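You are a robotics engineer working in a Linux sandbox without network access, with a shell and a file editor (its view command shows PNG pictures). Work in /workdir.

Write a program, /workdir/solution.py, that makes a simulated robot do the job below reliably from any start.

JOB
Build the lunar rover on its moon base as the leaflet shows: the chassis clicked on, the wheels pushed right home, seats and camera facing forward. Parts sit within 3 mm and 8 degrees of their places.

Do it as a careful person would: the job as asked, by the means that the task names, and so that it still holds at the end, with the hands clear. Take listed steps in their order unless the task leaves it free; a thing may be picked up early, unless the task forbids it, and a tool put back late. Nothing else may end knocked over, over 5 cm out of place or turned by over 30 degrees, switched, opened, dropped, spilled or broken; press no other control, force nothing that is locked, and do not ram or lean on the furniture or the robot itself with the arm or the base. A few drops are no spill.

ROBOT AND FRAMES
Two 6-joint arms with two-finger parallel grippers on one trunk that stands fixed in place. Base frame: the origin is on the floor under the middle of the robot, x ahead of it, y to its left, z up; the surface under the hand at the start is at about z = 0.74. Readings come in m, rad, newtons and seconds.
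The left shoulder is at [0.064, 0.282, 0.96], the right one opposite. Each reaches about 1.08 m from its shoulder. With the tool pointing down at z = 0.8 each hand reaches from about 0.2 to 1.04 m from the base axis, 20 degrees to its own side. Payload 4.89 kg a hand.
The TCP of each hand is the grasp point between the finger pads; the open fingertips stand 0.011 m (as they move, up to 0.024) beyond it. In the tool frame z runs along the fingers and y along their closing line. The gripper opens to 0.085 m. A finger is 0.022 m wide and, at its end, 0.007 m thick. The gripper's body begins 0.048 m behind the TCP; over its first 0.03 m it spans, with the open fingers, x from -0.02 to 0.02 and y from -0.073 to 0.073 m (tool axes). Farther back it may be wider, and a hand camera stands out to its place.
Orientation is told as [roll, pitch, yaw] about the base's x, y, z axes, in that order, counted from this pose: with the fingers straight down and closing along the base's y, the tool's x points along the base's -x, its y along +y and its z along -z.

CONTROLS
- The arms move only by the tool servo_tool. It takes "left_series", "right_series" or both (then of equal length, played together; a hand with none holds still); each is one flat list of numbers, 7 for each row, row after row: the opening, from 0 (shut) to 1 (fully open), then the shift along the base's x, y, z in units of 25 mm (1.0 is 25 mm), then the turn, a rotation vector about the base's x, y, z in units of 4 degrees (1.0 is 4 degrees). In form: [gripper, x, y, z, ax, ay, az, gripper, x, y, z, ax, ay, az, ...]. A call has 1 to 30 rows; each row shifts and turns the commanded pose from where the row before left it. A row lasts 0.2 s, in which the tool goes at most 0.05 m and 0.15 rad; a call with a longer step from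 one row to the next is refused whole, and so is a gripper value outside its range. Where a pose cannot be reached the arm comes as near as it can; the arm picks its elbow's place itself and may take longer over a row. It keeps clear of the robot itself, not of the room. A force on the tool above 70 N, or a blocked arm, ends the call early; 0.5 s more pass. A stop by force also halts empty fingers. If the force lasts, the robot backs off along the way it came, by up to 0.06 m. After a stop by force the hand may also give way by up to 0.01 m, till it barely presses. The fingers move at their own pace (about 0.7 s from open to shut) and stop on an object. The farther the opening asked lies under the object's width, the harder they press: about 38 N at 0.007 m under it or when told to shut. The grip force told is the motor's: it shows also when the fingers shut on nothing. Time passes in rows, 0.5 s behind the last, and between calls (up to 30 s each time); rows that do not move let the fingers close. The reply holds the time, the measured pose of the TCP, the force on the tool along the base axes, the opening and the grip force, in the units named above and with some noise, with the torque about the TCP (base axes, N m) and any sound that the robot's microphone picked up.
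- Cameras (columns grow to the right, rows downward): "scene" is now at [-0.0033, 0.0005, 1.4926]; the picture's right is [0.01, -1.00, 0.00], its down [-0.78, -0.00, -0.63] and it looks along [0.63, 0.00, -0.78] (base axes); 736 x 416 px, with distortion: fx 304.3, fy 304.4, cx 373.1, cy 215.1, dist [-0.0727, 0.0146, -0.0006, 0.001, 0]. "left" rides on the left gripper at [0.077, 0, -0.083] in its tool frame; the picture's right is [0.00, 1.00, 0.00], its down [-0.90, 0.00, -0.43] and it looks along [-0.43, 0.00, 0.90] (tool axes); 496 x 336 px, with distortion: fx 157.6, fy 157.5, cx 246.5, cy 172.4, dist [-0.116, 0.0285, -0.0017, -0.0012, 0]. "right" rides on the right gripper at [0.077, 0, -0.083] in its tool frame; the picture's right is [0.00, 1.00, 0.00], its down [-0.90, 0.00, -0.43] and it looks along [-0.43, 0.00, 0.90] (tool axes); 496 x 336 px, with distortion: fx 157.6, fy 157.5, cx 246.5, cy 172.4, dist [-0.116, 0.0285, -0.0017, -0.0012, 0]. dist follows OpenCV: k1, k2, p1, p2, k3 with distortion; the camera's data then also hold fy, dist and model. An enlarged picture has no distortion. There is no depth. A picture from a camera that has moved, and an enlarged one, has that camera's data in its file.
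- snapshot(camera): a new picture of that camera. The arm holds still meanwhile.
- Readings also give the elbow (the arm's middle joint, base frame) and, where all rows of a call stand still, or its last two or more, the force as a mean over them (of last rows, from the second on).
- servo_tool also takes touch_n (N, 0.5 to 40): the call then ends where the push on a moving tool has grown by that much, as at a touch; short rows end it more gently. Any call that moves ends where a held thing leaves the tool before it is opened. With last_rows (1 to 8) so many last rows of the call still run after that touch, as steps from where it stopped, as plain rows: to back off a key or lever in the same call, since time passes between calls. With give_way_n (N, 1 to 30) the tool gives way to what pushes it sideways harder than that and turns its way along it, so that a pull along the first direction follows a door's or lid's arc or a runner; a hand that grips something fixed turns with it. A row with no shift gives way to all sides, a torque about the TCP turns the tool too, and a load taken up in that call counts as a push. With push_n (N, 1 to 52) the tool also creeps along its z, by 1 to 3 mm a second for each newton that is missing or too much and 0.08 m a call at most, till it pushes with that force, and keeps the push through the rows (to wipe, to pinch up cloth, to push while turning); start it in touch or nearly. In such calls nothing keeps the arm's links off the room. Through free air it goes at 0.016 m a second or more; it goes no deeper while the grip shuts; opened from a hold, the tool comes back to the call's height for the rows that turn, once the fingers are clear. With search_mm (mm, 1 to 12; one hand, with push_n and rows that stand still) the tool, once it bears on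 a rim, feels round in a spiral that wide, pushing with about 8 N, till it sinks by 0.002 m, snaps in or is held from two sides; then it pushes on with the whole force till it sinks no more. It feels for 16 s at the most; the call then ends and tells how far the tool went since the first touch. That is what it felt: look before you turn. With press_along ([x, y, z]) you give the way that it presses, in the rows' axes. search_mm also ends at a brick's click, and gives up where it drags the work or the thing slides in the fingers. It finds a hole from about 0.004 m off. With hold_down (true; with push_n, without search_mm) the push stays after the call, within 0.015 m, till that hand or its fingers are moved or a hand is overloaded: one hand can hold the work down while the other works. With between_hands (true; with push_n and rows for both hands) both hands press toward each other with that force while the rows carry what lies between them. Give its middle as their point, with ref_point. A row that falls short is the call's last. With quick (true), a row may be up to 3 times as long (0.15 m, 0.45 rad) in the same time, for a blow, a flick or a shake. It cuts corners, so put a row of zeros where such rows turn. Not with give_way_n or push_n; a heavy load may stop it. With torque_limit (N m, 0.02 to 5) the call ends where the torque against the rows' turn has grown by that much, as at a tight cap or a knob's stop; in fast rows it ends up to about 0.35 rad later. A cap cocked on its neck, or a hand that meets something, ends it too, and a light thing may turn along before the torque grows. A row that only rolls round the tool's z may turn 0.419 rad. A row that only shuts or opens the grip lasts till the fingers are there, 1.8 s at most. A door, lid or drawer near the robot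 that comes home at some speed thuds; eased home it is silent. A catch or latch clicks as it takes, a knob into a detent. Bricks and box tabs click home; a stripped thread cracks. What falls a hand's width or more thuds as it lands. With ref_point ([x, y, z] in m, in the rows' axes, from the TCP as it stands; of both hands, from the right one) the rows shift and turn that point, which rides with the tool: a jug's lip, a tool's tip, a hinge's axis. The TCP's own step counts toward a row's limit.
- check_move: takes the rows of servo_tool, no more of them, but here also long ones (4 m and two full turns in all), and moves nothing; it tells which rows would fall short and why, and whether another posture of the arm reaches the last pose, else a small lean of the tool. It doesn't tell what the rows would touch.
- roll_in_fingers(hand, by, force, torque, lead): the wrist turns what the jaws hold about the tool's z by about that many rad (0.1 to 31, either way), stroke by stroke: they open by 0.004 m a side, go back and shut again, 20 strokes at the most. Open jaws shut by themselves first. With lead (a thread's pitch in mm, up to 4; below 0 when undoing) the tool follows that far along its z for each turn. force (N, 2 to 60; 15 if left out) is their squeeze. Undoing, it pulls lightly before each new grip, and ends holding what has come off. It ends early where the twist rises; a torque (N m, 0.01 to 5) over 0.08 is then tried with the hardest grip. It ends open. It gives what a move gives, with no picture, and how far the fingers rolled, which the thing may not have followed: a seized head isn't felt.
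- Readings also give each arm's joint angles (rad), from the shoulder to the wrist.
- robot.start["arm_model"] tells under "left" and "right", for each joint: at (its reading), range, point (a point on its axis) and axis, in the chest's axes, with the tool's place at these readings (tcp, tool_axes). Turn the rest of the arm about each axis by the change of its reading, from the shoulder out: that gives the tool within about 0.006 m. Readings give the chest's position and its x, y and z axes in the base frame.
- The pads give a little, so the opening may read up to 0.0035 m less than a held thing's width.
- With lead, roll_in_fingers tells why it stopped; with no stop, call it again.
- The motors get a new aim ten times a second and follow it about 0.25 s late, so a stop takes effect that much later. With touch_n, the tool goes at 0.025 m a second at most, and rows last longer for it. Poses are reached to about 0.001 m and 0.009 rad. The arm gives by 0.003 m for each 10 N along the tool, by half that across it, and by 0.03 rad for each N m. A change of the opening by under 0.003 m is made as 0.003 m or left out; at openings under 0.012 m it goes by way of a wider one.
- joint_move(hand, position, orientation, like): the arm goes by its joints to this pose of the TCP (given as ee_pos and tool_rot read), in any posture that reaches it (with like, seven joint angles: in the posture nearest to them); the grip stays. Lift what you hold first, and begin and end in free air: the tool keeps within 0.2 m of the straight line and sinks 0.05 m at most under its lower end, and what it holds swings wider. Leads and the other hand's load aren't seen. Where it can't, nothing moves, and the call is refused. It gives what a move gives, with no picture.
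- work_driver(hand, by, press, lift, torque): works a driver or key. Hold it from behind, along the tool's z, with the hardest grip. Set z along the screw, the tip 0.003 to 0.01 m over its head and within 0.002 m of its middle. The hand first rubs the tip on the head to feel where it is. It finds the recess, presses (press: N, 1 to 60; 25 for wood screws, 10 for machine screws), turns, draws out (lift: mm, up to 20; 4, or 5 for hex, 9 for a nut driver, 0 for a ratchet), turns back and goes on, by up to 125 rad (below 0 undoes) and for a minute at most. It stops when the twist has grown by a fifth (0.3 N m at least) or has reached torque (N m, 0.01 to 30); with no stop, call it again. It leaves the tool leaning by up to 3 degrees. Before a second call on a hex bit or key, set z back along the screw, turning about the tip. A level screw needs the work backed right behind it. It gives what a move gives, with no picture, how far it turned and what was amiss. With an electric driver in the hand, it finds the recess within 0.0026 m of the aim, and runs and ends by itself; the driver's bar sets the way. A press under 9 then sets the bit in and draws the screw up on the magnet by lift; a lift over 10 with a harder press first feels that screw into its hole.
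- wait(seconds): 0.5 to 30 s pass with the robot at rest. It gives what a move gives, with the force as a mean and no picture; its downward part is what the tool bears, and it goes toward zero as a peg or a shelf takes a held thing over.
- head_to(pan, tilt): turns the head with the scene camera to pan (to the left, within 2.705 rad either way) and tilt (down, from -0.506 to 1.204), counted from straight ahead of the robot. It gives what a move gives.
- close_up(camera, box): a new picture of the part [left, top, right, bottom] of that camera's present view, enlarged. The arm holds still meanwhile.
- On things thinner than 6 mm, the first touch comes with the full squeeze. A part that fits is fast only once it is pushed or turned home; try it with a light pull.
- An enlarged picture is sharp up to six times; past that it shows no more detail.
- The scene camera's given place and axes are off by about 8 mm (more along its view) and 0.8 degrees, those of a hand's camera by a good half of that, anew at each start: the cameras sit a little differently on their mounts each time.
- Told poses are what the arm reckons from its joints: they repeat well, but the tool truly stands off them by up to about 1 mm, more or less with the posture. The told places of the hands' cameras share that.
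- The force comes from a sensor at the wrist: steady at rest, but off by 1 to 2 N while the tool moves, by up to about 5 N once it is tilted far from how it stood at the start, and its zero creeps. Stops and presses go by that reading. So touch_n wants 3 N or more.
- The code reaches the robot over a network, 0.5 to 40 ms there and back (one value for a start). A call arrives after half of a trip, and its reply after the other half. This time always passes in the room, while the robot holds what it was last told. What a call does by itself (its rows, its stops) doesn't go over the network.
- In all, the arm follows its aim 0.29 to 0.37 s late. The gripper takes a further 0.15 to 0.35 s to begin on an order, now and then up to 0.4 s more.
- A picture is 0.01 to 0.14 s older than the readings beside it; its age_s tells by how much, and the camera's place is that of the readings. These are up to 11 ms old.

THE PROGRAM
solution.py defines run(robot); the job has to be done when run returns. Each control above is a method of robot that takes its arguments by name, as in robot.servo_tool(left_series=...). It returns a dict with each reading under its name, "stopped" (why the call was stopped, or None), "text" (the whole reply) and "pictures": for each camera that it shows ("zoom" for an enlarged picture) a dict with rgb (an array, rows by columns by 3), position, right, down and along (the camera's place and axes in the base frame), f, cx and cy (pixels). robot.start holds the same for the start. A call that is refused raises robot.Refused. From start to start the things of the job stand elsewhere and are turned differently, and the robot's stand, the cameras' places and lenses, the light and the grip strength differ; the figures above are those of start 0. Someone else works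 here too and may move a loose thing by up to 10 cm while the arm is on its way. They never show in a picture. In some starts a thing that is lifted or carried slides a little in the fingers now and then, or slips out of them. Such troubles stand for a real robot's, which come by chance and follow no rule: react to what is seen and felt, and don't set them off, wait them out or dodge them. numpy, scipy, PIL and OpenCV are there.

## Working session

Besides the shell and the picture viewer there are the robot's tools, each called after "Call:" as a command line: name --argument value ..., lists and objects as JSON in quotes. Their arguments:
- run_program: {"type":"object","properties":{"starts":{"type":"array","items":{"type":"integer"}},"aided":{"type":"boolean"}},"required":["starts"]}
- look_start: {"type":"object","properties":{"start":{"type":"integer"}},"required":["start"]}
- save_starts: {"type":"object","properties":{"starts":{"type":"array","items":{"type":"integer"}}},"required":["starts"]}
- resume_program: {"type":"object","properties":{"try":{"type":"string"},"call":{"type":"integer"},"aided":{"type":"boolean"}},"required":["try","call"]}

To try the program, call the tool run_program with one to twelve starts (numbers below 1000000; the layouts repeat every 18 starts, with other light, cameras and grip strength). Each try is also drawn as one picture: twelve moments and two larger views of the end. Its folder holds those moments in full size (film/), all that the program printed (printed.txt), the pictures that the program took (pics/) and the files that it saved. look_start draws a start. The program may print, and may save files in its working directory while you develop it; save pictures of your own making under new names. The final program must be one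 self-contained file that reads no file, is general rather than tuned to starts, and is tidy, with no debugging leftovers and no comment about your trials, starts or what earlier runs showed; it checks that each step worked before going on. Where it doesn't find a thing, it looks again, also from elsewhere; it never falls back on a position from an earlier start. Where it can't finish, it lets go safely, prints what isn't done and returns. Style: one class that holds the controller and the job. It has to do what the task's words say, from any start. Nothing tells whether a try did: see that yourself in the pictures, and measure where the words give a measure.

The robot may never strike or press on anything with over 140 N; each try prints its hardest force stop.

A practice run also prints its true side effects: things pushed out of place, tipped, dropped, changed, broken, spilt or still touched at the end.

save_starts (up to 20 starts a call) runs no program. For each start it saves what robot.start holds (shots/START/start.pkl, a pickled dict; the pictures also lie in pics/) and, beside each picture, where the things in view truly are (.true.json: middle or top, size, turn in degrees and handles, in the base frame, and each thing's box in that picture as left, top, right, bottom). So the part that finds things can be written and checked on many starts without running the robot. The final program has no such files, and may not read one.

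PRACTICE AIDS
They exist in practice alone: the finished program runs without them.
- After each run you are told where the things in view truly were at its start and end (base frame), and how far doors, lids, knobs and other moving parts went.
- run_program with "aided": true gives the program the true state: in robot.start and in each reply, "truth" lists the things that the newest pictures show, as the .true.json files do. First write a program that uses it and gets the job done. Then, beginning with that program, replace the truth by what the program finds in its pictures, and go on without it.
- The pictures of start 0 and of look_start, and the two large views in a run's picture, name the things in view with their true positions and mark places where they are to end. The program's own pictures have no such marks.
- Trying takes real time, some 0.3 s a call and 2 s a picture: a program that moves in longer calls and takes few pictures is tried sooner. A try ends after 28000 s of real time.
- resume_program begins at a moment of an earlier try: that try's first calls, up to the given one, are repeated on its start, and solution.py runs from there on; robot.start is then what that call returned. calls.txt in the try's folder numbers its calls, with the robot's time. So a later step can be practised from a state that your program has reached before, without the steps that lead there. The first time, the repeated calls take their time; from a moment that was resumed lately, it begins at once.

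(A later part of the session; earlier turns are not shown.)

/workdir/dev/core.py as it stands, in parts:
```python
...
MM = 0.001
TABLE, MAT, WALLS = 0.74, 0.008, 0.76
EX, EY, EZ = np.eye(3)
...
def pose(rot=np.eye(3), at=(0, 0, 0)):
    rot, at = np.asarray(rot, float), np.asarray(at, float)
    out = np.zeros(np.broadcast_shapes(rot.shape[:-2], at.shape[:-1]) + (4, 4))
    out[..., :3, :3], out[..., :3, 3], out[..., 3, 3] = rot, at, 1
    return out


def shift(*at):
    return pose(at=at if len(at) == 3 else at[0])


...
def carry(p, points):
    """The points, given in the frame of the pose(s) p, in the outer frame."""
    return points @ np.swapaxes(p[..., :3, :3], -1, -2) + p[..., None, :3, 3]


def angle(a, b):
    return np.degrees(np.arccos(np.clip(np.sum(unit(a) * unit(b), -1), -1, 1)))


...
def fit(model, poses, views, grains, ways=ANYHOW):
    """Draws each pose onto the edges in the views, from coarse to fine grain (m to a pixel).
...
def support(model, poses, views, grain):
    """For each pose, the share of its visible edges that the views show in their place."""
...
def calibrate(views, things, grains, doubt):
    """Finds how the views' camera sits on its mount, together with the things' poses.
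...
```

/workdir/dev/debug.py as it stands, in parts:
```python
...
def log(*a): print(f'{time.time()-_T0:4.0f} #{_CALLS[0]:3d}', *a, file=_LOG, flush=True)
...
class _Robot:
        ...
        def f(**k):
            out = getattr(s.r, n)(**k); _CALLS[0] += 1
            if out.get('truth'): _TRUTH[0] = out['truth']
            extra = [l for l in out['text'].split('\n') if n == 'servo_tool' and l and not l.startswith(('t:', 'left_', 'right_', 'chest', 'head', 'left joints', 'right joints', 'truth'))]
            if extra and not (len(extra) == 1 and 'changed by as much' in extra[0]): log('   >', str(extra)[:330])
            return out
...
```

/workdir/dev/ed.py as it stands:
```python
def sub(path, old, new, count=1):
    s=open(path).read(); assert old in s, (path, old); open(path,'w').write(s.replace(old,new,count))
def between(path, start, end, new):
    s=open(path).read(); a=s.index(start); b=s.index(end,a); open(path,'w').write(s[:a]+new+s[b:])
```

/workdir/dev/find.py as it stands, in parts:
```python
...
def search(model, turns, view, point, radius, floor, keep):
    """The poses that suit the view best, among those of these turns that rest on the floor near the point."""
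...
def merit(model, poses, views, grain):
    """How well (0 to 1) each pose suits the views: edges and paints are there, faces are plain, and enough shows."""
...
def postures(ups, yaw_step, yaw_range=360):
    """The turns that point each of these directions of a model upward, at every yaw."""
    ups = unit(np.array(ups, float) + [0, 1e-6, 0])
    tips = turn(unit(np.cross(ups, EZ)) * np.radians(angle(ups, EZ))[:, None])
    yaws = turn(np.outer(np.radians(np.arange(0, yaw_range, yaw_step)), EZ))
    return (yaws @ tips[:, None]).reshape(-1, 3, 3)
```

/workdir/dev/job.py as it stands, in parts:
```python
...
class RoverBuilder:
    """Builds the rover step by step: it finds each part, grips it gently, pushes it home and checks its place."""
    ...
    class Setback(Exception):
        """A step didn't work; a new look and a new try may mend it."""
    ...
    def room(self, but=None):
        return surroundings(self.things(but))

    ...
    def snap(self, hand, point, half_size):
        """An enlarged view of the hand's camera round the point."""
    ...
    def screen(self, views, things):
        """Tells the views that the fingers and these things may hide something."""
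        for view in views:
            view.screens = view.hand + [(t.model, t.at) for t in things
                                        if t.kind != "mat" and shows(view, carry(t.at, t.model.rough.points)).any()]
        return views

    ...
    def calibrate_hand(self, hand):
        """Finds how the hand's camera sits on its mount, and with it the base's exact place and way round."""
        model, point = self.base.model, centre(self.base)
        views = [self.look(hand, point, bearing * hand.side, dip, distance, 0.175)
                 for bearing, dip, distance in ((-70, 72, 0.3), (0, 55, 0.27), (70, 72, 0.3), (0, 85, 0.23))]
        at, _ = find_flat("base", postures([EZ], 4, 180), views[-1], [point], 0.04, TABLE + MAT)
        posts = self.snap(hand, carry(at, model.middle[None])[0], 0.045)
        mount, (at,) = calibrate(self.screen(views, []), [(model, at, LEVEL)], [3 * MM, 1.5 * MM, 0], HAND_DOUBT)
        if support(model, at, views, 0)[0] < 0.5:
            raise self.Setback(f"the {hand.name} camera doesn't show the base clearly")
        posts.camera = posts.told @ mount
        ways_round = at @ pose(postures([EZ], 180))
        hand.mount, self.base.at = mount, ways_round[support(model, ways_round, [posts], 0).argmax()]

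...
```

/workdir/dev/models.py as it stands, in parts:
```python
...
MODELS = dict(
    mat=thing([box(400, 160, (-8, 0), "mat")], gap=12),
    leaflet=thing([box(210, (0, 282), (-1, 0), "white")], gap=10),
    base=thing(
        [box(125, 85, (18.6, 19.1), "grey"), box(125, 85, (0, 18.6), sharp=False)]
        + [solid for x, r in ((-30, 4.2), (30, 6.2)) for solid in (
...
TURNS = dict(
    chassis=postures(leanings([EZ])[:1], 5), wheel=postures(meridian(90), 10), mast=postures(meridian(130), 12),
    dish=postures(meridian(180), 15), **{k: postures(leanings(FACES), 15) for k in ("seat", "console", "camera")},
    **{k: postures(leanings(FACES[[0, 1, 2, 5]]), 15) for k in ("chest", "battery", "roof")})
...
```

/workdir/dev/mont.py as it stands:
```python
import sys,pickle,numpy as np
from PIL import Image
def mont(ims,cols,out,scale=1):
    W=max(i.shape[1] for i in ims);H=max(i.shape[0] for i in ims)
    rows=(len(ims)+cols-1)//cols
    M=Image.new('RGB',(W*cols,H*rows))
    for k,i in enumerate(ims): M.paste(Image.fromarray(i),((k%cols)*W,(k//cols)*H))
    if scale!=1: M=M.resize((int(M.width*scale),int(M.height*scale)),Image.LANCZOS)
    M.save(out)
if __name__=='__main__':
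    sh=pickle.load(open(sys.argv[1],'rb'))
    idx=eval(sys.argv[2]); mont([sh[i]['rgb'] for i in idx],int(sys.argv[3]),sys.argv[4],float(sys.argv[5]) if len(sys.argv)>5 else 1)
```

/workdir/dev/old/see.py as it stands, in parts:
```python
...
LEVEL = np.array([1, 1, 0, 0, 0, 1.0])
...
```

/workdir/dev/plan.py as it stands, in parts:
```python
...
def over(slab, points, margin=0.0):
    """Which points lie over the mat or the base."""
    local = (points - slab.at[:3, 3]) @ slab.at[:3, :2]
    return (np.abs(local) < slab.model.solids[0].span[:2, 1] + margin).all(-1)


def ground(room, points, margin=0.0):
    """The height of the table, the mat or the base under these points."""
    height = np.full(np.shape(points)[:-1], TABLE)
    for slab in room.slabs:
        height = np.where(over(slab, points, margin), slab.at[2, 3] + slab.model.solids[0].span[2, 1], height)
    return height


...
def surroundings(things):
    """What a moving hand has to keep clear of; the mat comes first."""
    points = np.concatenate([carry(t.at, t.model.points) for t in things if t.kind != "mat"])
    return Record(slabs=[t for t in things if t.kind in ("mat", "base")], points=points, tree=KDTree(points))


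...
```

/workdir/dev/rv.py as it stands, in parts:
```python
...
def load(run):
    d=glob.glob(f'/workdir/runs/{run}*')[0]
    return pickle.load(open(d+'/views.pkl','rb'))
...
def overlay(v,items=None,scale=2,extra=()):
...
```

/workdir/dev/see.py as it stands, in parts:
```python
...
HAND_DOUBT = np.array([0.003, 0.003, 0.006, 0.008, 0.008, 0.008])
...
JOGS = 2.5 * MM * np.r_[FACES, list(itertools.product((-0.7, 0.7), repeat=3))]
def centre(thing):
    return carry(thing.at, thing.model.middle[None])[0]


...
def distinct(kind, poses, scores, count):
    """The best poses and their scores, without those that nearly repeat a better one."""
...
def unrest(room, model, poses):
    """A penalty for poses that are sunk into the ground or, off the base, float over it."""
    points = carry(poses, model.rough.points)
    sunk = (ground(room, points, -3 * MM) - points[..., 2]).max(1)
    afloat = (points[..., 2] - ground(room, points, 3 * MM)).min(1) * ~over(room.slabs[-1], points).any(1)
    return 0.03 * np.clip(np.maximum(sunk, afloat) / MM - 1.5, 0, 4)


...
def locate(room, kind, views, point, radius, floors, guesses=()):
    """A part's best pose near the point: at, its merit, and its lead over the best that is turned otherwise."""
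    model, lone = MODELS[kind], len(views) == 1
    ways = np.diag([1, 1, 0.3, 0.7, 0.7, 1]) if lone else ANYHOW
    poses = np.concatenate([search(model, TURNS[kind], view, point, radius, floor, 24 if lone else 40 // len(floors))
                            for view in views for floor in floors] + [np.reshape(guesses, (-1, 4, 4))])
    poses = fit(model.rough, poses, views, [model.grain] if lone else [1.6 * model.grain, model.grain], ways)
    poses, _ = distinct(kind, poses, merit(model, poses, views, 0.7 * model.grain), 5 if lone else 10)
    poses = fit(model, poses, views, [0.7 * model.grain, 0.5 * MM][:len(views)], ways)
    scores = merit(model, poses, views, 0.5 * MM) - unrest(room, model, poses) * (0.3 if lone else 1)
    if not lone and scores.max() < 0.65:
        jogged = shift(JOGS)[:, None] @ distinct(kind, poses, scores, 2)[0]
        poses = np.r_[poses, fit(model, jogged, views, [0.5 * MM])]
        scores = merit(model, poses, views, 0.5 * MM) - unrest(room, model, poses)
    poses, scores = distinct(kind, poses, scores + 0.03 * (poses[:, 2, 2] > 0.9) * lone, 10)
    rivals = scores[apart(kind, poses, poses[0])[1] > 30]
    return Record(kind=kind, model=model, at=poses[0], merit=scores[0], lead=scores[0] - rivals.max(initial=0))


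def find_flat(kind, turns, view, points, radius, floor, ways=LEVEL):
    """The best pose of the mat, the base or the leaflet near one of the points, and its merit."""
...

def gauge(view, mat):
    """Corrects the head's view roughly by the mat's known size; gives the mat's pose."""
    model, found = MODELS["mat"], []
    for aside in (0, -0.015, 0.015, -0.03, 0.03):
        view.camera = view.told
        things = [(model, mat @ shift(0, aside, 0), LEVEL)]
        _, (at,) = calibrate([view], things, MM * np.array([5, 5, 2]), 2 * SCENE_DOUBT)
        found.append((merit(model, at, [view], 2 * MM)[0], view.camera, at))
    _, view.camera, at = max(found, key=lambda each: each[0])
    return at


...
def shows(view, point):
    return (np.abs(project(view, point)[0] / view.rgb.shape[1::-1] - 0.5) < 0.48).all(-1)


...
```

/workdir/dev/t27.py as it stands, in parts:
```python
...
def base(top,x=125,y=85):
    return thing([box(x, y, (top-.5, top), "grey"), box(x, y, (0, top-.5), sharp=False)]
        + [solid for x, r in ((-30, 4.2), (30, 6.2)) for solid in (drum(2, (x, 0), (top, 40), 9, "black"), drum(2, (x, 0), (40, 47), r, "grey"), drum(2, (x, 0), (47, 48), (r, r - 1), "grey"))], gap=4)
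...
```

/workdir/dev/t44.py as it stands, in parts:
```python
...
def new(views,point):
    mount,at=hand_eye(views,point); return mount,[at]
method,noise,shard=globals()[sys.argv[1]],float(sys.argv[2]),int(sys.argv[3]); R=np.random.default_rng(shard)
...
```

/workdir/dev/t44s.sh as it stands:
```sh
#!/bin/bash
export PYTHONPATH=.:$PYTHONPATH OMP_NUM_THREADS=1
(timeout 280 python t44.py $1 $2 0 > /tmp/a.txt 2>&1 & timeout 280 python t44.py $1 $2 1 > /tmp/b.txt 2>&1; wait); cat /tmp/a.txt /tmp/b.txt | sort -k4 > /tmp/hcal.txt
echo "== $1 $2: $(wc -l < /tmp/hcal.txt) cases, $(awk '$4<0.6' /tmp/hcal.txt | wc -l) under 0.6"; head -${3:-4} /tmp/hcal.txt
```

```bash
cd /workdir/dev; export PYTHONPATH=.:$PYTHONPATH OMP_NUM_THREADS=1; cat > /tmp/e.py <<'P'
from ed import *
sub('see.py','''def gauge(view, mat):''','''def hand_eye(views, point):
    """From a hand's views of the base near the point: the worst view's support, the camera's mount, the base's pose."""
    model, found = MODELS["base"], []
    for at in [find_flat("base", postures([EZ], 4, 180), view, [point], 0.04, TABLE + MAT)[0] for view in views]:
        for view in views:
            view.camera = view.told
        mount, (at,) = calibrate(views, [(model, at, LEVEL)], MM * np.array([6, 4, 3, 2, 1.5, 0]), HAND_DOUBT)
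        found.append((min(support(model, at, [view], 0)[0] for view in views), mount, at))
    return max(found, key=lambda each: each[0])


def gauge(view, mat):''')
between('job.py','''        at, _ = find_flat("base", postures([EZ], 4, 180), views[-1]''','''        ways_round = at @''','''        score, hand.mount, at = hand_eye(self.screen(views, []), point)
        if score < 0.6:
            raise self.Setback(f"the {hand.name} camera doesn't show the base clearly")
        posts = self.snap(hand, carry(at, model.middle[None])[0], 0.045)
''')
sub('job.py','''        hand.mount, self.base.at = mount, ways_round''','''        self.base.at = ways_round''')
sub('t44.py','''    mount,at=hand_eye(views,point); return mount,[at]''','''    _,mount,at=hand_eye(views,point)
    for v in views: v.camera=v.told@mount
    return mount,[at]''')
P
python /tmp/e.py; sed -n '/def calibrate_hand/,/def calibrate_scene/p' job.py; ./t44s.sh new 0 2; ./t44s.sh new 1.5 2; ./t44s.sh new 2.5 3
cat > t45.py <<'P'
from rv import *
np.set_printoptions(precision=3,suppress=True)
V={v['call']:v for v in load('035_start2043')}; M=MODELS['mast']; print([c for c in V if 488<c<570])
true=next(a for k,a,_ in V[565]['things'] if k=='mast'); print(true)
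calls=[c for c in V if 488<c<563 and shows(view(V[c]),true[:3,3])][:9]
mont([overlay(V[c],[(M,true)],scale=1.3) for c in calls],3,'/tmp/o.png'); print([(c,merit(M,true,[view(V[c])],.5*MM).round(2)) for c in calls])
P
python t45.py
```

```text
    def calibrate_hand(self, hand):
        """Finds how the hand's camera sits on its mount, and with it the base's exact place and way round."""
        model, point = self.base.model, centre(self.base)
        views = [self.look(hand, point, bearing * hand.side, dip, distance, 0.175)
                 for bearing, dip, distance in ((-70, 72, 0.3), (0, 55, 0.27), (70, 72, 0.3), (0, 85, 0.23))]
        score, hand.mount, at = hand_eye(self.screen(views, []), point)
        if score < 0.6:
            raise self.Setback(f"the {hand.name} camera doesn't show the base clearly")
        posts = self.snap(hand, carry(at, model.middle[None])[0], 0.045)
        ways_round = at @ pose(postures([EZ], 180))
        self.base.at = ways_round[support(model, ways_round, [posts], 0).argmax()]

    def calibrate_scene(self, view):
== new 0: 84 cases, 0 under 0.6
025_start112 0 min 0.76 all 0.82 [0.87 0.81 0.83 0.76] [632.1 100.3] [-0.7  2.   8.4] [2. 1. 0.] 1.1s
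035_start2043 0 min 0.77 all 0.79 [0.77 0.78 0.8  0.81] [693.  -28.5] [-0.2  0.8 -0.9] [-3.  4.  5.] 1.0s
== new 1.5: 84 cases, 0 under 0.6
025_start111 0 min 0.76 all 0.79 [0.81 0.76 0.81 0.78] [667.5  57.5] [-0.6  4.8 -6.1] [ 4.  7. -3.] 1.1s
026_start118 0 min 0.76 all 0.82 [0.84 0.76 0.85 0.83] [663.8 -20.3] [-1.1  0.8 14. ] [-7. -6. 10.] 1.0s
== new 2.5: 84 cases, 4 under 0.6
027_start141 0 min 0.22 all 0.40 [0.42 0.57 0.22 0.42] [572.2 -21.5] [ 2.7 10.5 11.9] [23.  5. -2.] 0.9s
029_start165 0 min 0.23 all 0.50 [0.23 0.67 0.42 0.68] [662.7  66.2] [ 8.6 -7.7  0.1] [-12. -10.  -1.] 0.9s
029_start164 0 min 0.31 all 0.39 [0.31 0.37 0.43 0.44] [659.7 -33.2] [16.   5.4  0.7] [  2.  -9. -15.] 0.9s
[494, 498, 502, 505, 523, 525, 528, 530, 532, 534, 553, 555, 557, 559, 561, 565]
[[ 0.029  0.967  0.255  0.711]
 [ 0.072 -0.256  0.964 -0.284]
 [ 0.997 -0.01  -0.077  0.759]
 [ 0.     0.     0.     1.   ]]
[(494, array([0.77])), (498, array([0.76])), (502, array([0.66])), (505, array([0.7])), (523, array([-0.31])), (530, array([0.73])), (532, array([0.78])), (534, array([0.7])), (553, array([-0.31]))]
```

View /tmp/o.png

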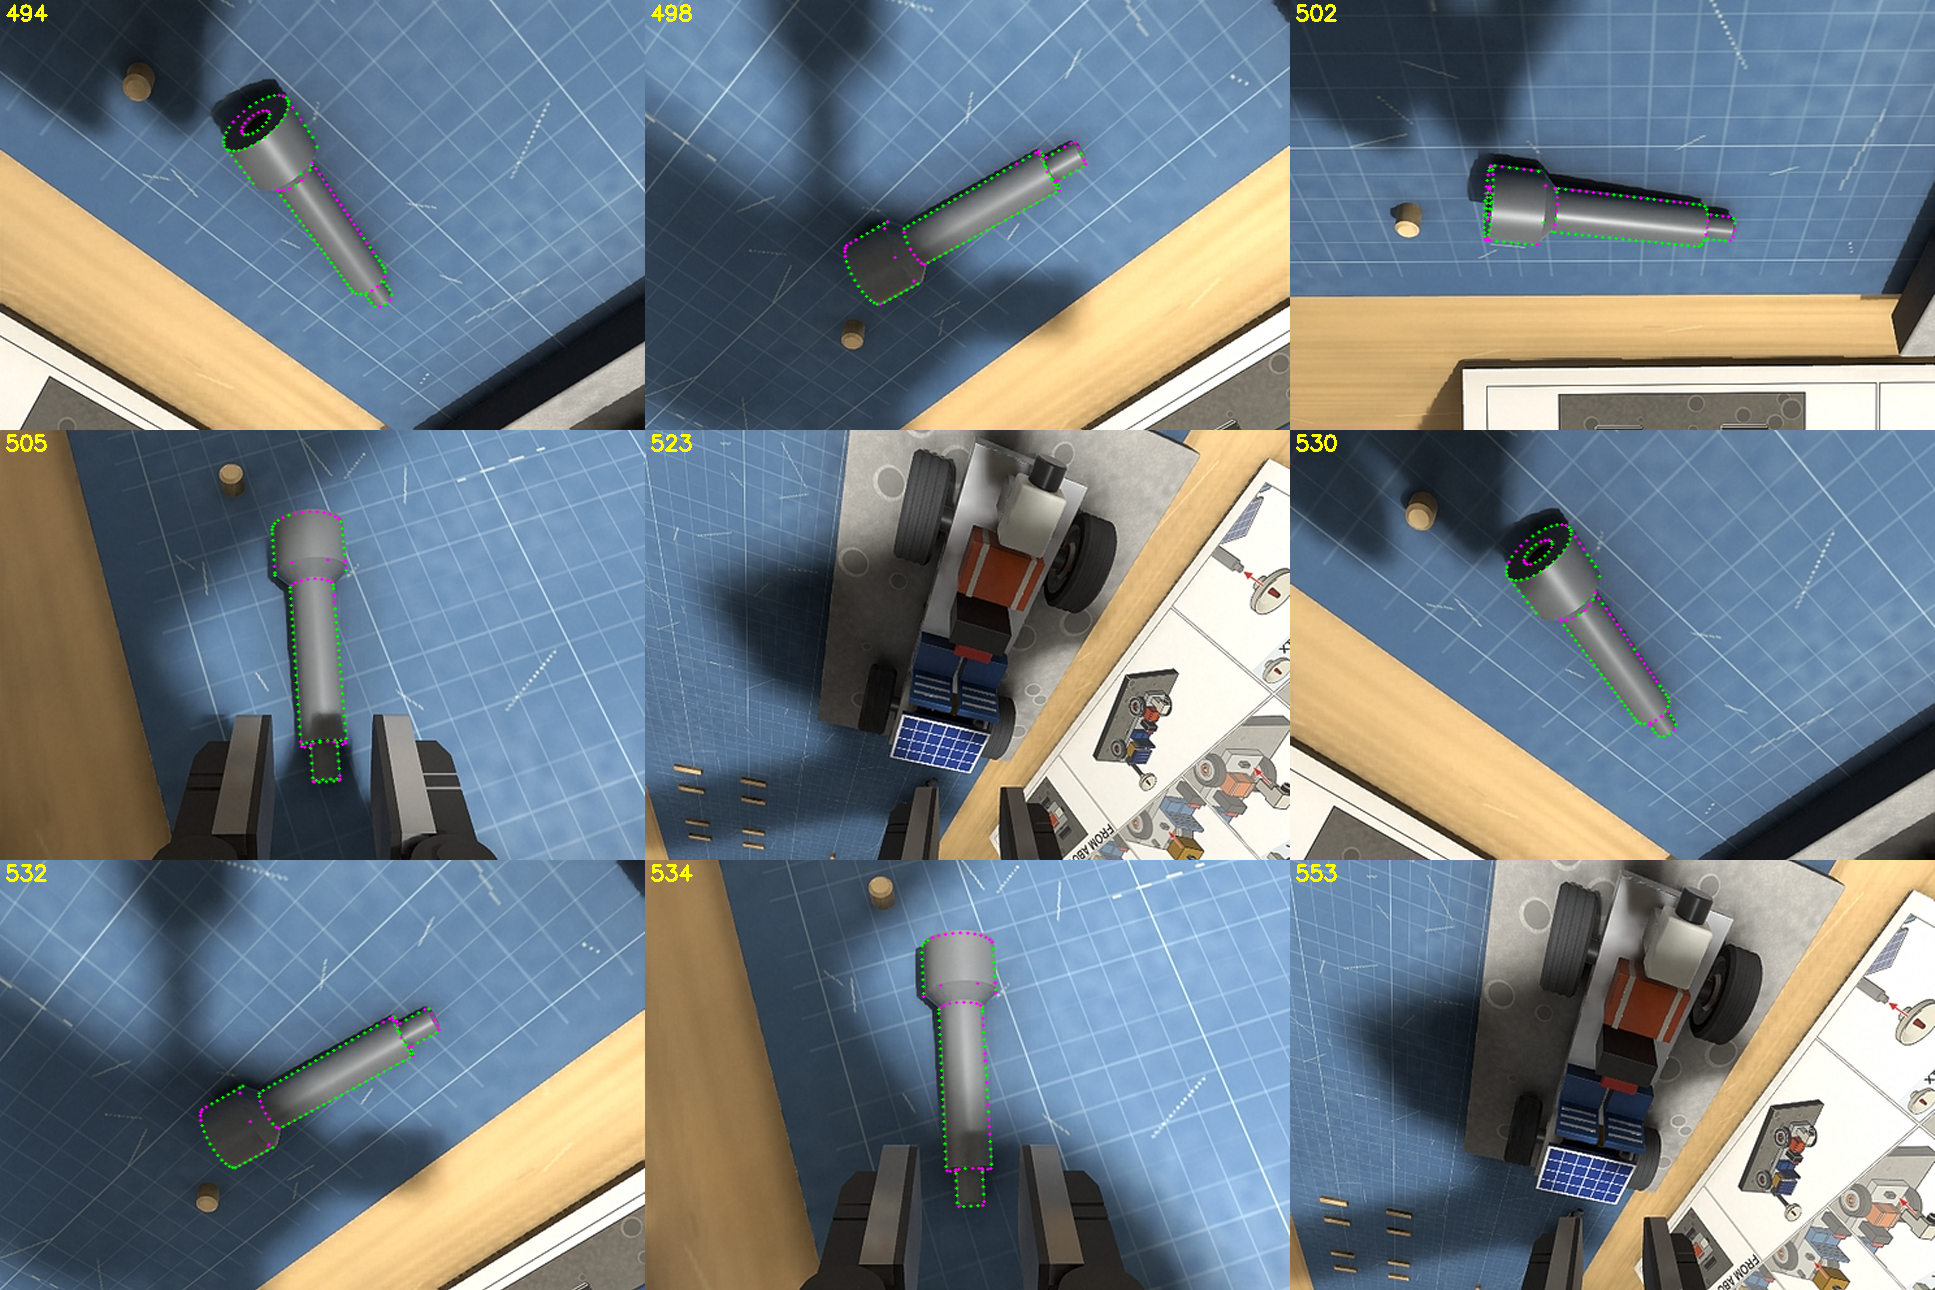

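```bash
cd /workdir/dev; export PYTHONPATH=.:$PYTHONPATH OMP_NUM_THREADS=1; cat > t46.py <<'P'
"""collect the first examinations (two views) of all debug runs whose merit was low for their kind"""
from rv import *
import os,re
out=[]
for d in sorted(glob.glob('/workdir/runs/02[4-9]*')+glob.glob('/workdir/runs/035*')):
    if not os.path.exists(d+'/views.pkl') or '2024' in d: continue
    V=load(os.path.basename(d)); seen=set()
    for l in open(d+'/log.txt'):
        m=re.search(r'#\s*(\d+).*locate (\w+) n(\d) m([\d.]+) .* T(\d+) \[(.*?)\]',l)
        if not m or int(m[1]) in seen: continue
        c,n=int(m[1]),int(m[3]); seen.add(c); vs=[u for u in V if u['call']<=c][-n:]
        if n==2 and .4<float(m[4])<(.68 if m[2]!='mast' or '035' not in d else .8):
            p=np.array([float(x) for x in m[6].split()])*MM
            own=min([a for k,a,_ in vs[0]['things'] if k==m[2]],key=lambda a:np.linalg.norm(a[:3,3]-p))
            out.append(dict(run=os.path.basename(d),call=c,kind=m[2],views=vs,own=own,merit=float(m[4]),T=int(m[5])))
pickle.dump(out,open('/tmp/exam.pkl','wb')); print(len(out),collections.Counter(o['kind'] for o in out))
P
python t46.py
cat > t47.py <<'P'
from rv import *
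import sys,time
np.set_printoptions(precision=1,suppress=True)
def loc2(room, kind, views, point, radius, floors, guesses=()):
    model=MODELS[kind]
    rate=lambda poses: merit(model, poses, views, 0.5 * MM) - unrest(room, model, poses)
    poses = np.concatenate([search(model, TURNS[kind], view, point, radius, floor, 40 // len(floors))
                            for view in views for floor in floors] + [np.reshape(guesses, (-1, 4, 4))])
    poses = np.concatenate([fit(model.rough, poses, views, g*model.grain) for g in (np.array([1.6,1]),np.array([.8]))])
    poses, _ = distinct(kind, poses, merit(model, poses, views, 0.7 * model.grain), 10)
    poses = fit(model, poses, views, [0.7 * model.grain, 0.5 * MM]); scores=rate(poses)
    a=scores.max()
    for _ in range(3):
        best=scores.max()
        jogged = shift(JOGS)[:, None] @ distinct(kind, poses, scores, 2)[0]
        poses = np.r_[distinct(kind, poses, scores, 10)[0], fit(model, jogged, views, [0.5 * MM])]; scores=rate(poses)
        if scores.max()<best+.01: break
    return Record(kind=kind,model=model,at=poses[scores.argmax()],merit=scores.max(),a=a)
D=pickle.load(open('/tmp/exam.pkl','rb'))
for o in D[int(sys.argv[1])::2]:
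    vs=[view(u) for u in o['views']]; T=[Record(kind=k,model=MODELS[k],at=a,woodwork=0) for k,a,_ in o['views'][0]['things'] if a is not o['own']]
    RoverBuilder.screen(None,vs,T); room=surroundings(T); p=carry(o['own'],MODELS[o['kind']].middle[None])[0]
    if over(room.slabs[-1],p): continue
    a=(room,o['kind'],vs,p,.02,[float(ground(room,p))-.002],[o['own']])
    t0=time.time(); f=locate(*a); t1=time.time(); g=loc2(*a); t2=time.time()
    print(f"{g.merit-f.merit:+.2f} {o['run']} {o['call']} {o['kind']} log {o['merit']:.2f} now {f.merit:.2f} two {g.a:.2f} new {g.merit:.2f} T{angle(f.at[:3,2],EZ):.0f}>{angle(g.at[:3,2],EZ):.0f} d{np.linalg.norm(centre(f)-centre(g))*1e3:.1f} {t1-t0:.1f}s {t2-t1:.1f}s",flush=True)
P
(timeout 570 python t47.py 0 > /tmp/a.txt 2>&1 & timeout 570 python t47.py 1 > /tmp/b.txt 2>&1; wait); cat /tmp/a.txt /tmp/b.txt | sort -g > /tmp/c.txt; wc -l /tmp/c.txt; head -5 /tmp/c.txt; tail -22 /tmp/c.txt
```

```text
284 Counter({'seat': 92, 'wheel': 75, 'mast': 39, 'chest': 28, 'console': 24, 'camera': 16, 'battery': 5, 'dish': 3, 'roof': 2})
242 /tmp/c.txt
-0.04 029_start175 696 camera log 0.53 now 0.53 two 0.48 new 0.48 T70>101 d12.9 1.2s 1.5s
-0.03 029_start162 572 seat log 0.50 now 0.54 two 0.49 new 0.51 T50>89 d37.7 1.0s 1.4s
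-0.01 025_start111 173 wheel log 0.67 now 0.67 two 0.66 new 0.66 T90>89 d0.1 1.6s 2.6s
-0.01 026_start118 179 mast log 0.63 now 0.77 two 0.77 new 0.77 T0>0 d0.1 1.5s 2.8s
-0.01 026_start118 927 dish log 0.65 now 0.48 two 0.47 new 0.47 T115>115 d10.0 1.3s 1.8s
+0.01 029_start162 641 seat log 0.51 now 0.56 two 0.51 new 0.56 T85>85 d0.2 1.0s 1.4s
+0.01 029_start175 531 camera log 0.66 now 0.66 two 0.66 new 0.66 T92>92 d0.0 1.8s 2.9s
+0.01 029_start175 727 camera log 0.56 now 0.59 two 0.60 new 0.60 T60>65 d5.1 1.1s 1.4s
+0.01 035_start2018 161 wheel log 0.66 now 0.66 two 0.66 new 0.66 T90>90 d0.0 1.7s 2.9s
+0.01 035_start2018 277 seat log 0.66 now 0.66 two 0.66 new 0.67 T1>1 d0.1 0.9s 1.3s
+0.02 027_start142 100 wheel log 0.66 now 0.66 two 0.67 new 0.68 T90>90 d0.1 2.3s 4.0s
+0.02 029_start162 325 seat log 0.56 now 0.58 two 0.55 new 0.60 T91>171 d26.2 1.2s 1.8s
+0.02 029_start175 654 camera log 0.53 now 0.59 two 0.58 new 0.61 T55>69 d22.5 1.2s 1.7s
+0.02 029_start175 782 camera log 0.49 now 0.52 two 0.49 new 0.54 T71>62 d9.2 1.3s 1.7s
+0.03 028_start151 100 wheel log 0.66 now 0.66 two 0.66 new 0.69 T91>90 d0.2 2.4s 4.6s
+0.03 029_start175 163 wheel log 0.67 now 0.67 two 0.69 new 0.70 T91>90 d0.3 1.6s 3.1s
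+0.04 026_start124 203 wheel log 0.66 now 0.66 two 0.66 new 0.70 T92>90 d0.5 1.7s 3.2s
+0.04 028_start147 790 seat log 0.59 now 0.61 two 0.59 new 0.64 T90>88 d1.2 1.5s 2.5s
+0.04 028_start147 954 seat log 0.62 now 0.62 two 0.66 new 0.66 T89>89 d11.3 1.3s 1.7s
+0.04 029_start162 535 seat log 0.55 now 0.56 two 0.59 new 0.60 T73>20 d12.8 1.1s 1.5s
+0.04 029_start165 171 wheel log 0.65 now 0.65 two 0.65 new 0.69 T92>90 d0.6 1.6s 3.0s
+0.07 029_start162 710 seat log 0.44 now 0.49 two 0.53 new 0.56 T24>27 d9.8 1.0s 1.6s
+0.07 035_start2043 532 mast log 0.69 now 0.69 two 0.77 new 0.77 T101>94 d2.4 1.0s 1.2s
+0.08 028_start146 947 chest log 0.42 now 0.44 two 0.50 new 0.51 T174>152 d6.6 0.9s 1.4s
+0.09 029_start162 674 seat log 0.52 now 0.55 two 0.63 new 0.64 T33>23 d4.6 1.2s 1.6s
+0.14 029_start162 391 seat log 0.47 now 0.50 two 0.58 new 0.64 T157>79 d9.4 1.1s 1.7s
+0.19 035_start2043 498 mast log 0.59 now 0.59 two 0.77 new 0.78 T111>94 d6.5 1.0s 1.2s
```

```bash
awk '$12-$10>0.025' /tmp/c.txt; grep mast /tmp/c.txt | awk '$12<0.74'
```

```text
-0.01 029_start162 455 seat log 0.50 now 0.63 two 0.51 new 0.61 T25>27 d1.0 1.0s 1.4s
+0.00 025_start113 251 chest log 0.64 now 0.72 two 0.64 new 0.72 T0>0 d0.0 1.3s 2.0s
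+0.00 026_start119 146 roof log 0.63 now 0.67 two 0.63 new 0.67 T18>18 d0.0 2.2s 3.3s
+0.00 028_start147 984 seat log 0.60 now 0.63 two 0.60 new 0.64 T90>90 d0.1 1.5s 2.3s
-0.00 029_start162 495 seat log 0.52 now 0.56 two 0.52 new 0.56 T86>86 d0.0 1.0s 1.4s
-0.00 029_start167 171 wheel log 0.64 now 0.67 two 0.64 new 0.67 T90>90 d0.1 1.8s 2.7s
+0.01 025_start111 177 wheel log 0.58 now 0.63 two 0.59 new 0.64 T90>90 d0.2 1.9s 3.3s
+0.01 028_start153 578 mast log 0.43 now 0.77 two 0.61 new 0.78 T94>95 d0.1 0.8s 1.2s
+0.01 029_start162 599 seat log 0.53 now 0.54 two 0.53 new 0.56 T84>84 d0.6 1.0s 1.4s
+0.01 029_start162 641 seat log 0.51 now 0.56 two 0.51 new 0.56 T85>85 d0.2 1.0s 1.4s
+0.02 029_start162 325 seat log 0.56 now 0.58 two 0.55 new 0.60 T91>171 d26.2 1.2s 1.8s
+0.02 029_start175 654 camera log 0.53 now 0.59 two 0.58 new 0.61 T55>69 d22.5 1.2s 1.7s
+0.02 029_start175 782 camera log 0.49 now 0.52 two 0.49 new 0.54 T71>62 d9.2 1.3s 1.7s
+0.03 028_start151 100 wheel log 0.66 now 0.66 two 0.66 new 0.69 T91>90 d0.2 2.4s 4.6s
+0.04 026_start124 203 wheel log 0.66 now 0.66 two 0.66 new 0.70 T92>90 d0.5 1.7s 3.2s
+0.04 028_start147 790 seat log 0.59 now 0.61 two 0.59 new 0.64 T90>88 d1.2 1.5s 2.5s
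+0.04 029_start165 171 wheel log 0.65 now 0.65 two 0.65 new 0.69 T92>90 d0.6 1.6s 3.0s
+0.07 029_start162 710 seat log 0.44 now 0.49 two 0.53 new 0.56 T24>27 d9.8 1.0s 1.6s
+0.14 029_start162 391 seat log 0.47 now 0.50 two 0.58 new 0.64 T157>79 d9.4 1.1s 1.7s
+0.00 026_start119 475 mast log 0.60 now 0.73 two 0.73 new 0.73 T0>0 d0.1 0.7s 1.0s
+0.00 027_start138 196 mast log 0.53 now 0.65 two 0.65 new 0.65 T0>0 d0.0 0.8s 1.3s
+0.00 028_start144 181 mast log 0.54 now 0.68 two 0.68 new 0.68 T0>0 d0.1 1.0s 1.6s
+0.00 028_start146 475 mast log 0.58 now 0.72 two 0.72 new 0.72 T0>0 d0.1 0.8s 1.3s
+0.00 028_start153 558 mast log 0.55 now 0.72 two 0.72 new 0.72 T94>94 d0.2 0.7s 1.1s
+0.00 029_start162 175 mast log 0.59 now 0.72 two 0.72 new 0.72 T0>0 d0.0 1.0s 1.7s
+0.00 029_start164 579 mast log 0.57 now 0.72 two 0.72 new 0.72 T0>0 d0.0 0.8s 1.3s
+0.00 035_start2018 459 mast log 0.70 now 0.70 two 0.70 new 0.71 T0>0 d0.1 0.8s 1.3s
+0.01 025_start110 445 mast log 0.56 now 0.71 two 0.71 new 0.72 T0>0 d0.2 0.8s 1.3s
+0.01 026_start120 255 mast log 0.53 now 0.66 two 0.66 new 0.66 T0>0 d0.1 0.8s 1.3s
```

```bash
cd /workdir/dev; export PYTHONPATH=.:$PYTHONPATH OMP_NUM_THREADS=1; cat > /tmp/e.py <<'P'
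from ed import *
sub('see.py','''    poses = fit(model.rough, poses, views, [model.grain] if lone else [1.6 * model.grain, model.grain], ways)
''','''    poses = np.concatenate([fit(model.rough, poses, views, model.grain * np.array(grains), ways)
                            for grains in ([[1]] if lone else [[1.6, 1], [0.8]])])
''')
sub('see.py','scores.max() < 0.65','scores.max() < 0.72')
P
python /tmp/e.py; sed -n '/^def locate/,/^def find_flat/p' see.py; python build.py debug; mkdir -p old/v036; cp core.py find.py models.py plan.py see.py job.py old/v036/; python sm.py 035 2>/dev/null | cut -c1-260 | head -40
```

```text
def locate(room, kind, views, point, radius, floors, guesses=()):
    """A part's best pose near the point: at, its merit, and its lead over the best that is turned otherwise."""
    model, lone = MODELS[kind], len(views) == 1
    ways = np.diag([1, 1, 0.3, 0.7, 0.7, 1]) if lone else ANYHOW
    poses = np.concatenate([search(model, TURNS[kind], view, point, radius, floor, 24 if lone else 40 // len(floors))
                            for view in views for floor in floors] + [np.reshape(guesses, (-1, 4, 4))])
    poses = np.concatenate([fit(model.rough, poses, views, model.grain * np.array(grains), ways)
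                            for grains in ([[1]] if lone else [[1.6, 1], [0.8]])])
    poses, _ = distinct(kind, poses, merit(model, poses, views, 0.7 * model.grain), 5 if lone else 10)
    poses = fit(model, poses, views, [0.7 * model.grain, 0.5 * MM][:len(views)], ways)
    scores = merit(model, poses, views, 0.5 * MM) - unrest(room, model, poses) * (0.3 if lone else 1)
    if not lone and scores.max() < 0.72:
        jogged = shift(JOGS)[:, None] @ distinct(kind, poses, scores, 2)[0]
        poses = np.r_[poses, fit(model, jogged, views, [0.5 * MM])]
        scores = merit(model, poses, views, 0.5 * MM) - unrest(room, model, poses)
    poses, scores = distinct(kind, poses, scores + 0.03 * (poses[:, 2, 2] > 0.9) * lone, 10)
    rivals = scores[apart(kind, poses, poses[0])[1] > 30]
    return Record(kind=kind, model=model, at=poses[0], merit=scores[0], lead=scores[0] - rivals.max(initial=0))


def find_flat(kind, turns, view, points, radius, floor, ways=LEVEL):
1916 lines
== 035_start2017  676 #523 END [] t 924.4 [' 337']
   # 39 chassis: probes 1 # 81 > ['heard: snap']
   #261 right seat: probes 2 
   #458 mast: probes 1 realign d[-0.1  0.1 -0. ] s0.44
== 035_start2018  675 #521 END [] t 917.0 [' 358']
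   # 42 chassis: probes 1 # 87 > ['heard: snap']
   #453 mast: probes 1 realign d[0.8 1.  0.1] s0.43
   #483 dish: probes 1 held d[-0.3  1.6  0.1] r-0.7 sup 0.36/0.37/0.73
== 035_start2020  657 #529 END [] t 936.8 [' 359']
   # 43 chassis: probes 1 # 77 > ['heard: snap']
   #223 left seat: probes 1 held d[0.  0.4 2.7] r-0.0 sup 0.67/0.79/0.86
   #405 battery: probes 1 held d[-0.3 -0.1  3. ] r3.0 sup 0.55/0.64/0.86
   #437 roof: probes 1 held d[0.  0.  1.8] r0.0 sup 0.53/0.76/0.86
== 035_start2021  670 #521 END [] t 923.5 [' 317']
   # 42 chassis: probes 1 # 95 > ['heard: snap']
== 035_start2024 chest', 'camera', 'battery', 'roof', 'mast', 'dish'] t 538.1 [' 361']
   # 40 chassis: probes 0 realign d[ 3.  -4.8  0.5] s0.18 | # 58 SETBACK Setback("the chassis isn't where it was") sup 0.18350563109959298 ['build', 'take']
   # 72 chassis: probes 0 realign d[ 3.  -5.1  0.6] s0.17 | # 81 SETBACK Setback("the chassis isn't where it was") sup 0.17358342506986663 ['build', 'take']
   # 95 chassis: probes 0 realign d[ 3.1 -4.7  0.5] s0.17 | #106 SETBACK Setback("the chassis isn't where it was") sup 0.1728409054583724 ['build', 'take']
   #120 chassis: probes 0 realign d[ 0.7  0.5 -0.1] s0.08 | #130 SETBACK Setback("the chassis isn't where it was") sup 0.07976278202143279 ['build', 'take']
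   #144 chassis: probes 0 realign d[ 3.5 -5.   0.5] s0.18 | #152 SETBACK Setback("the chassis isn't where it was") sup 0.18407778480539833 ['build', 'take']
   #171 chassis: probes 0 realign d[ 3.2 -4.5  0.5] s0.16 | #193 SETBACK Setback("the chassis isn't where it was") sup 0.16188467205910298 ['build', 'take']
   #207 chassis: probes 0 realign d[-2.6  0.1 -0. ] s0.10 | #227 SETBACK Setback("the chassis isn't where it was") sup 0.10066909021831069 ['build', 'take']
   #241 chassis: probes 0 locate chassis n3 m0.47 lead0.07 T31 [79 | #290 plan chassis NONE 0.0s | #290 plan chassis NONE 0.2s | #290 SETBACK Setback("the chassis can't be gripped where it lies") sup 0.7527991111468827 ['build']
== 035_start2043  737 #628 END [] t 1071.9 [' 359']
   # 41 chassis: probes 1 # 90 > ['heard: snap']
   #255 right seat: probes 0 #268 plan seat NONE 0.1s
   #471 mast: probes 0 #478 plan mast NONE 0.2s | #478 plan mast NONE 0.2s | #478 plan mast NONE 0.2s | #478 plan mast NONE 0.0s | #478 plan mast NONE 0.0s
   #492 mast: probes 0 locate mast n3 m0.57 lead0.57 T106 [ 718 | mast side-1 ax1 c10.4 tilt 46/60 | realign d[-0.3 -0.6  0. ] s0.33 | #505 SETBACK Setback("the mast isn't where it was") sup 0.33161025113188425 ['build', 'take']
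   #528 mast: probes 0 mast side-1 ax1 c10.4 tilt 41/60 | #534 SETBACK Setback("the mast isn't where it was") sup 0.7142520774747387 ['build', 'take']
   #557 mast: probes 1 mast side-1 ax1 c11.5 tilt 34/60 | rover d[0.3 0.3] yaw0.03 sup 0.54
```

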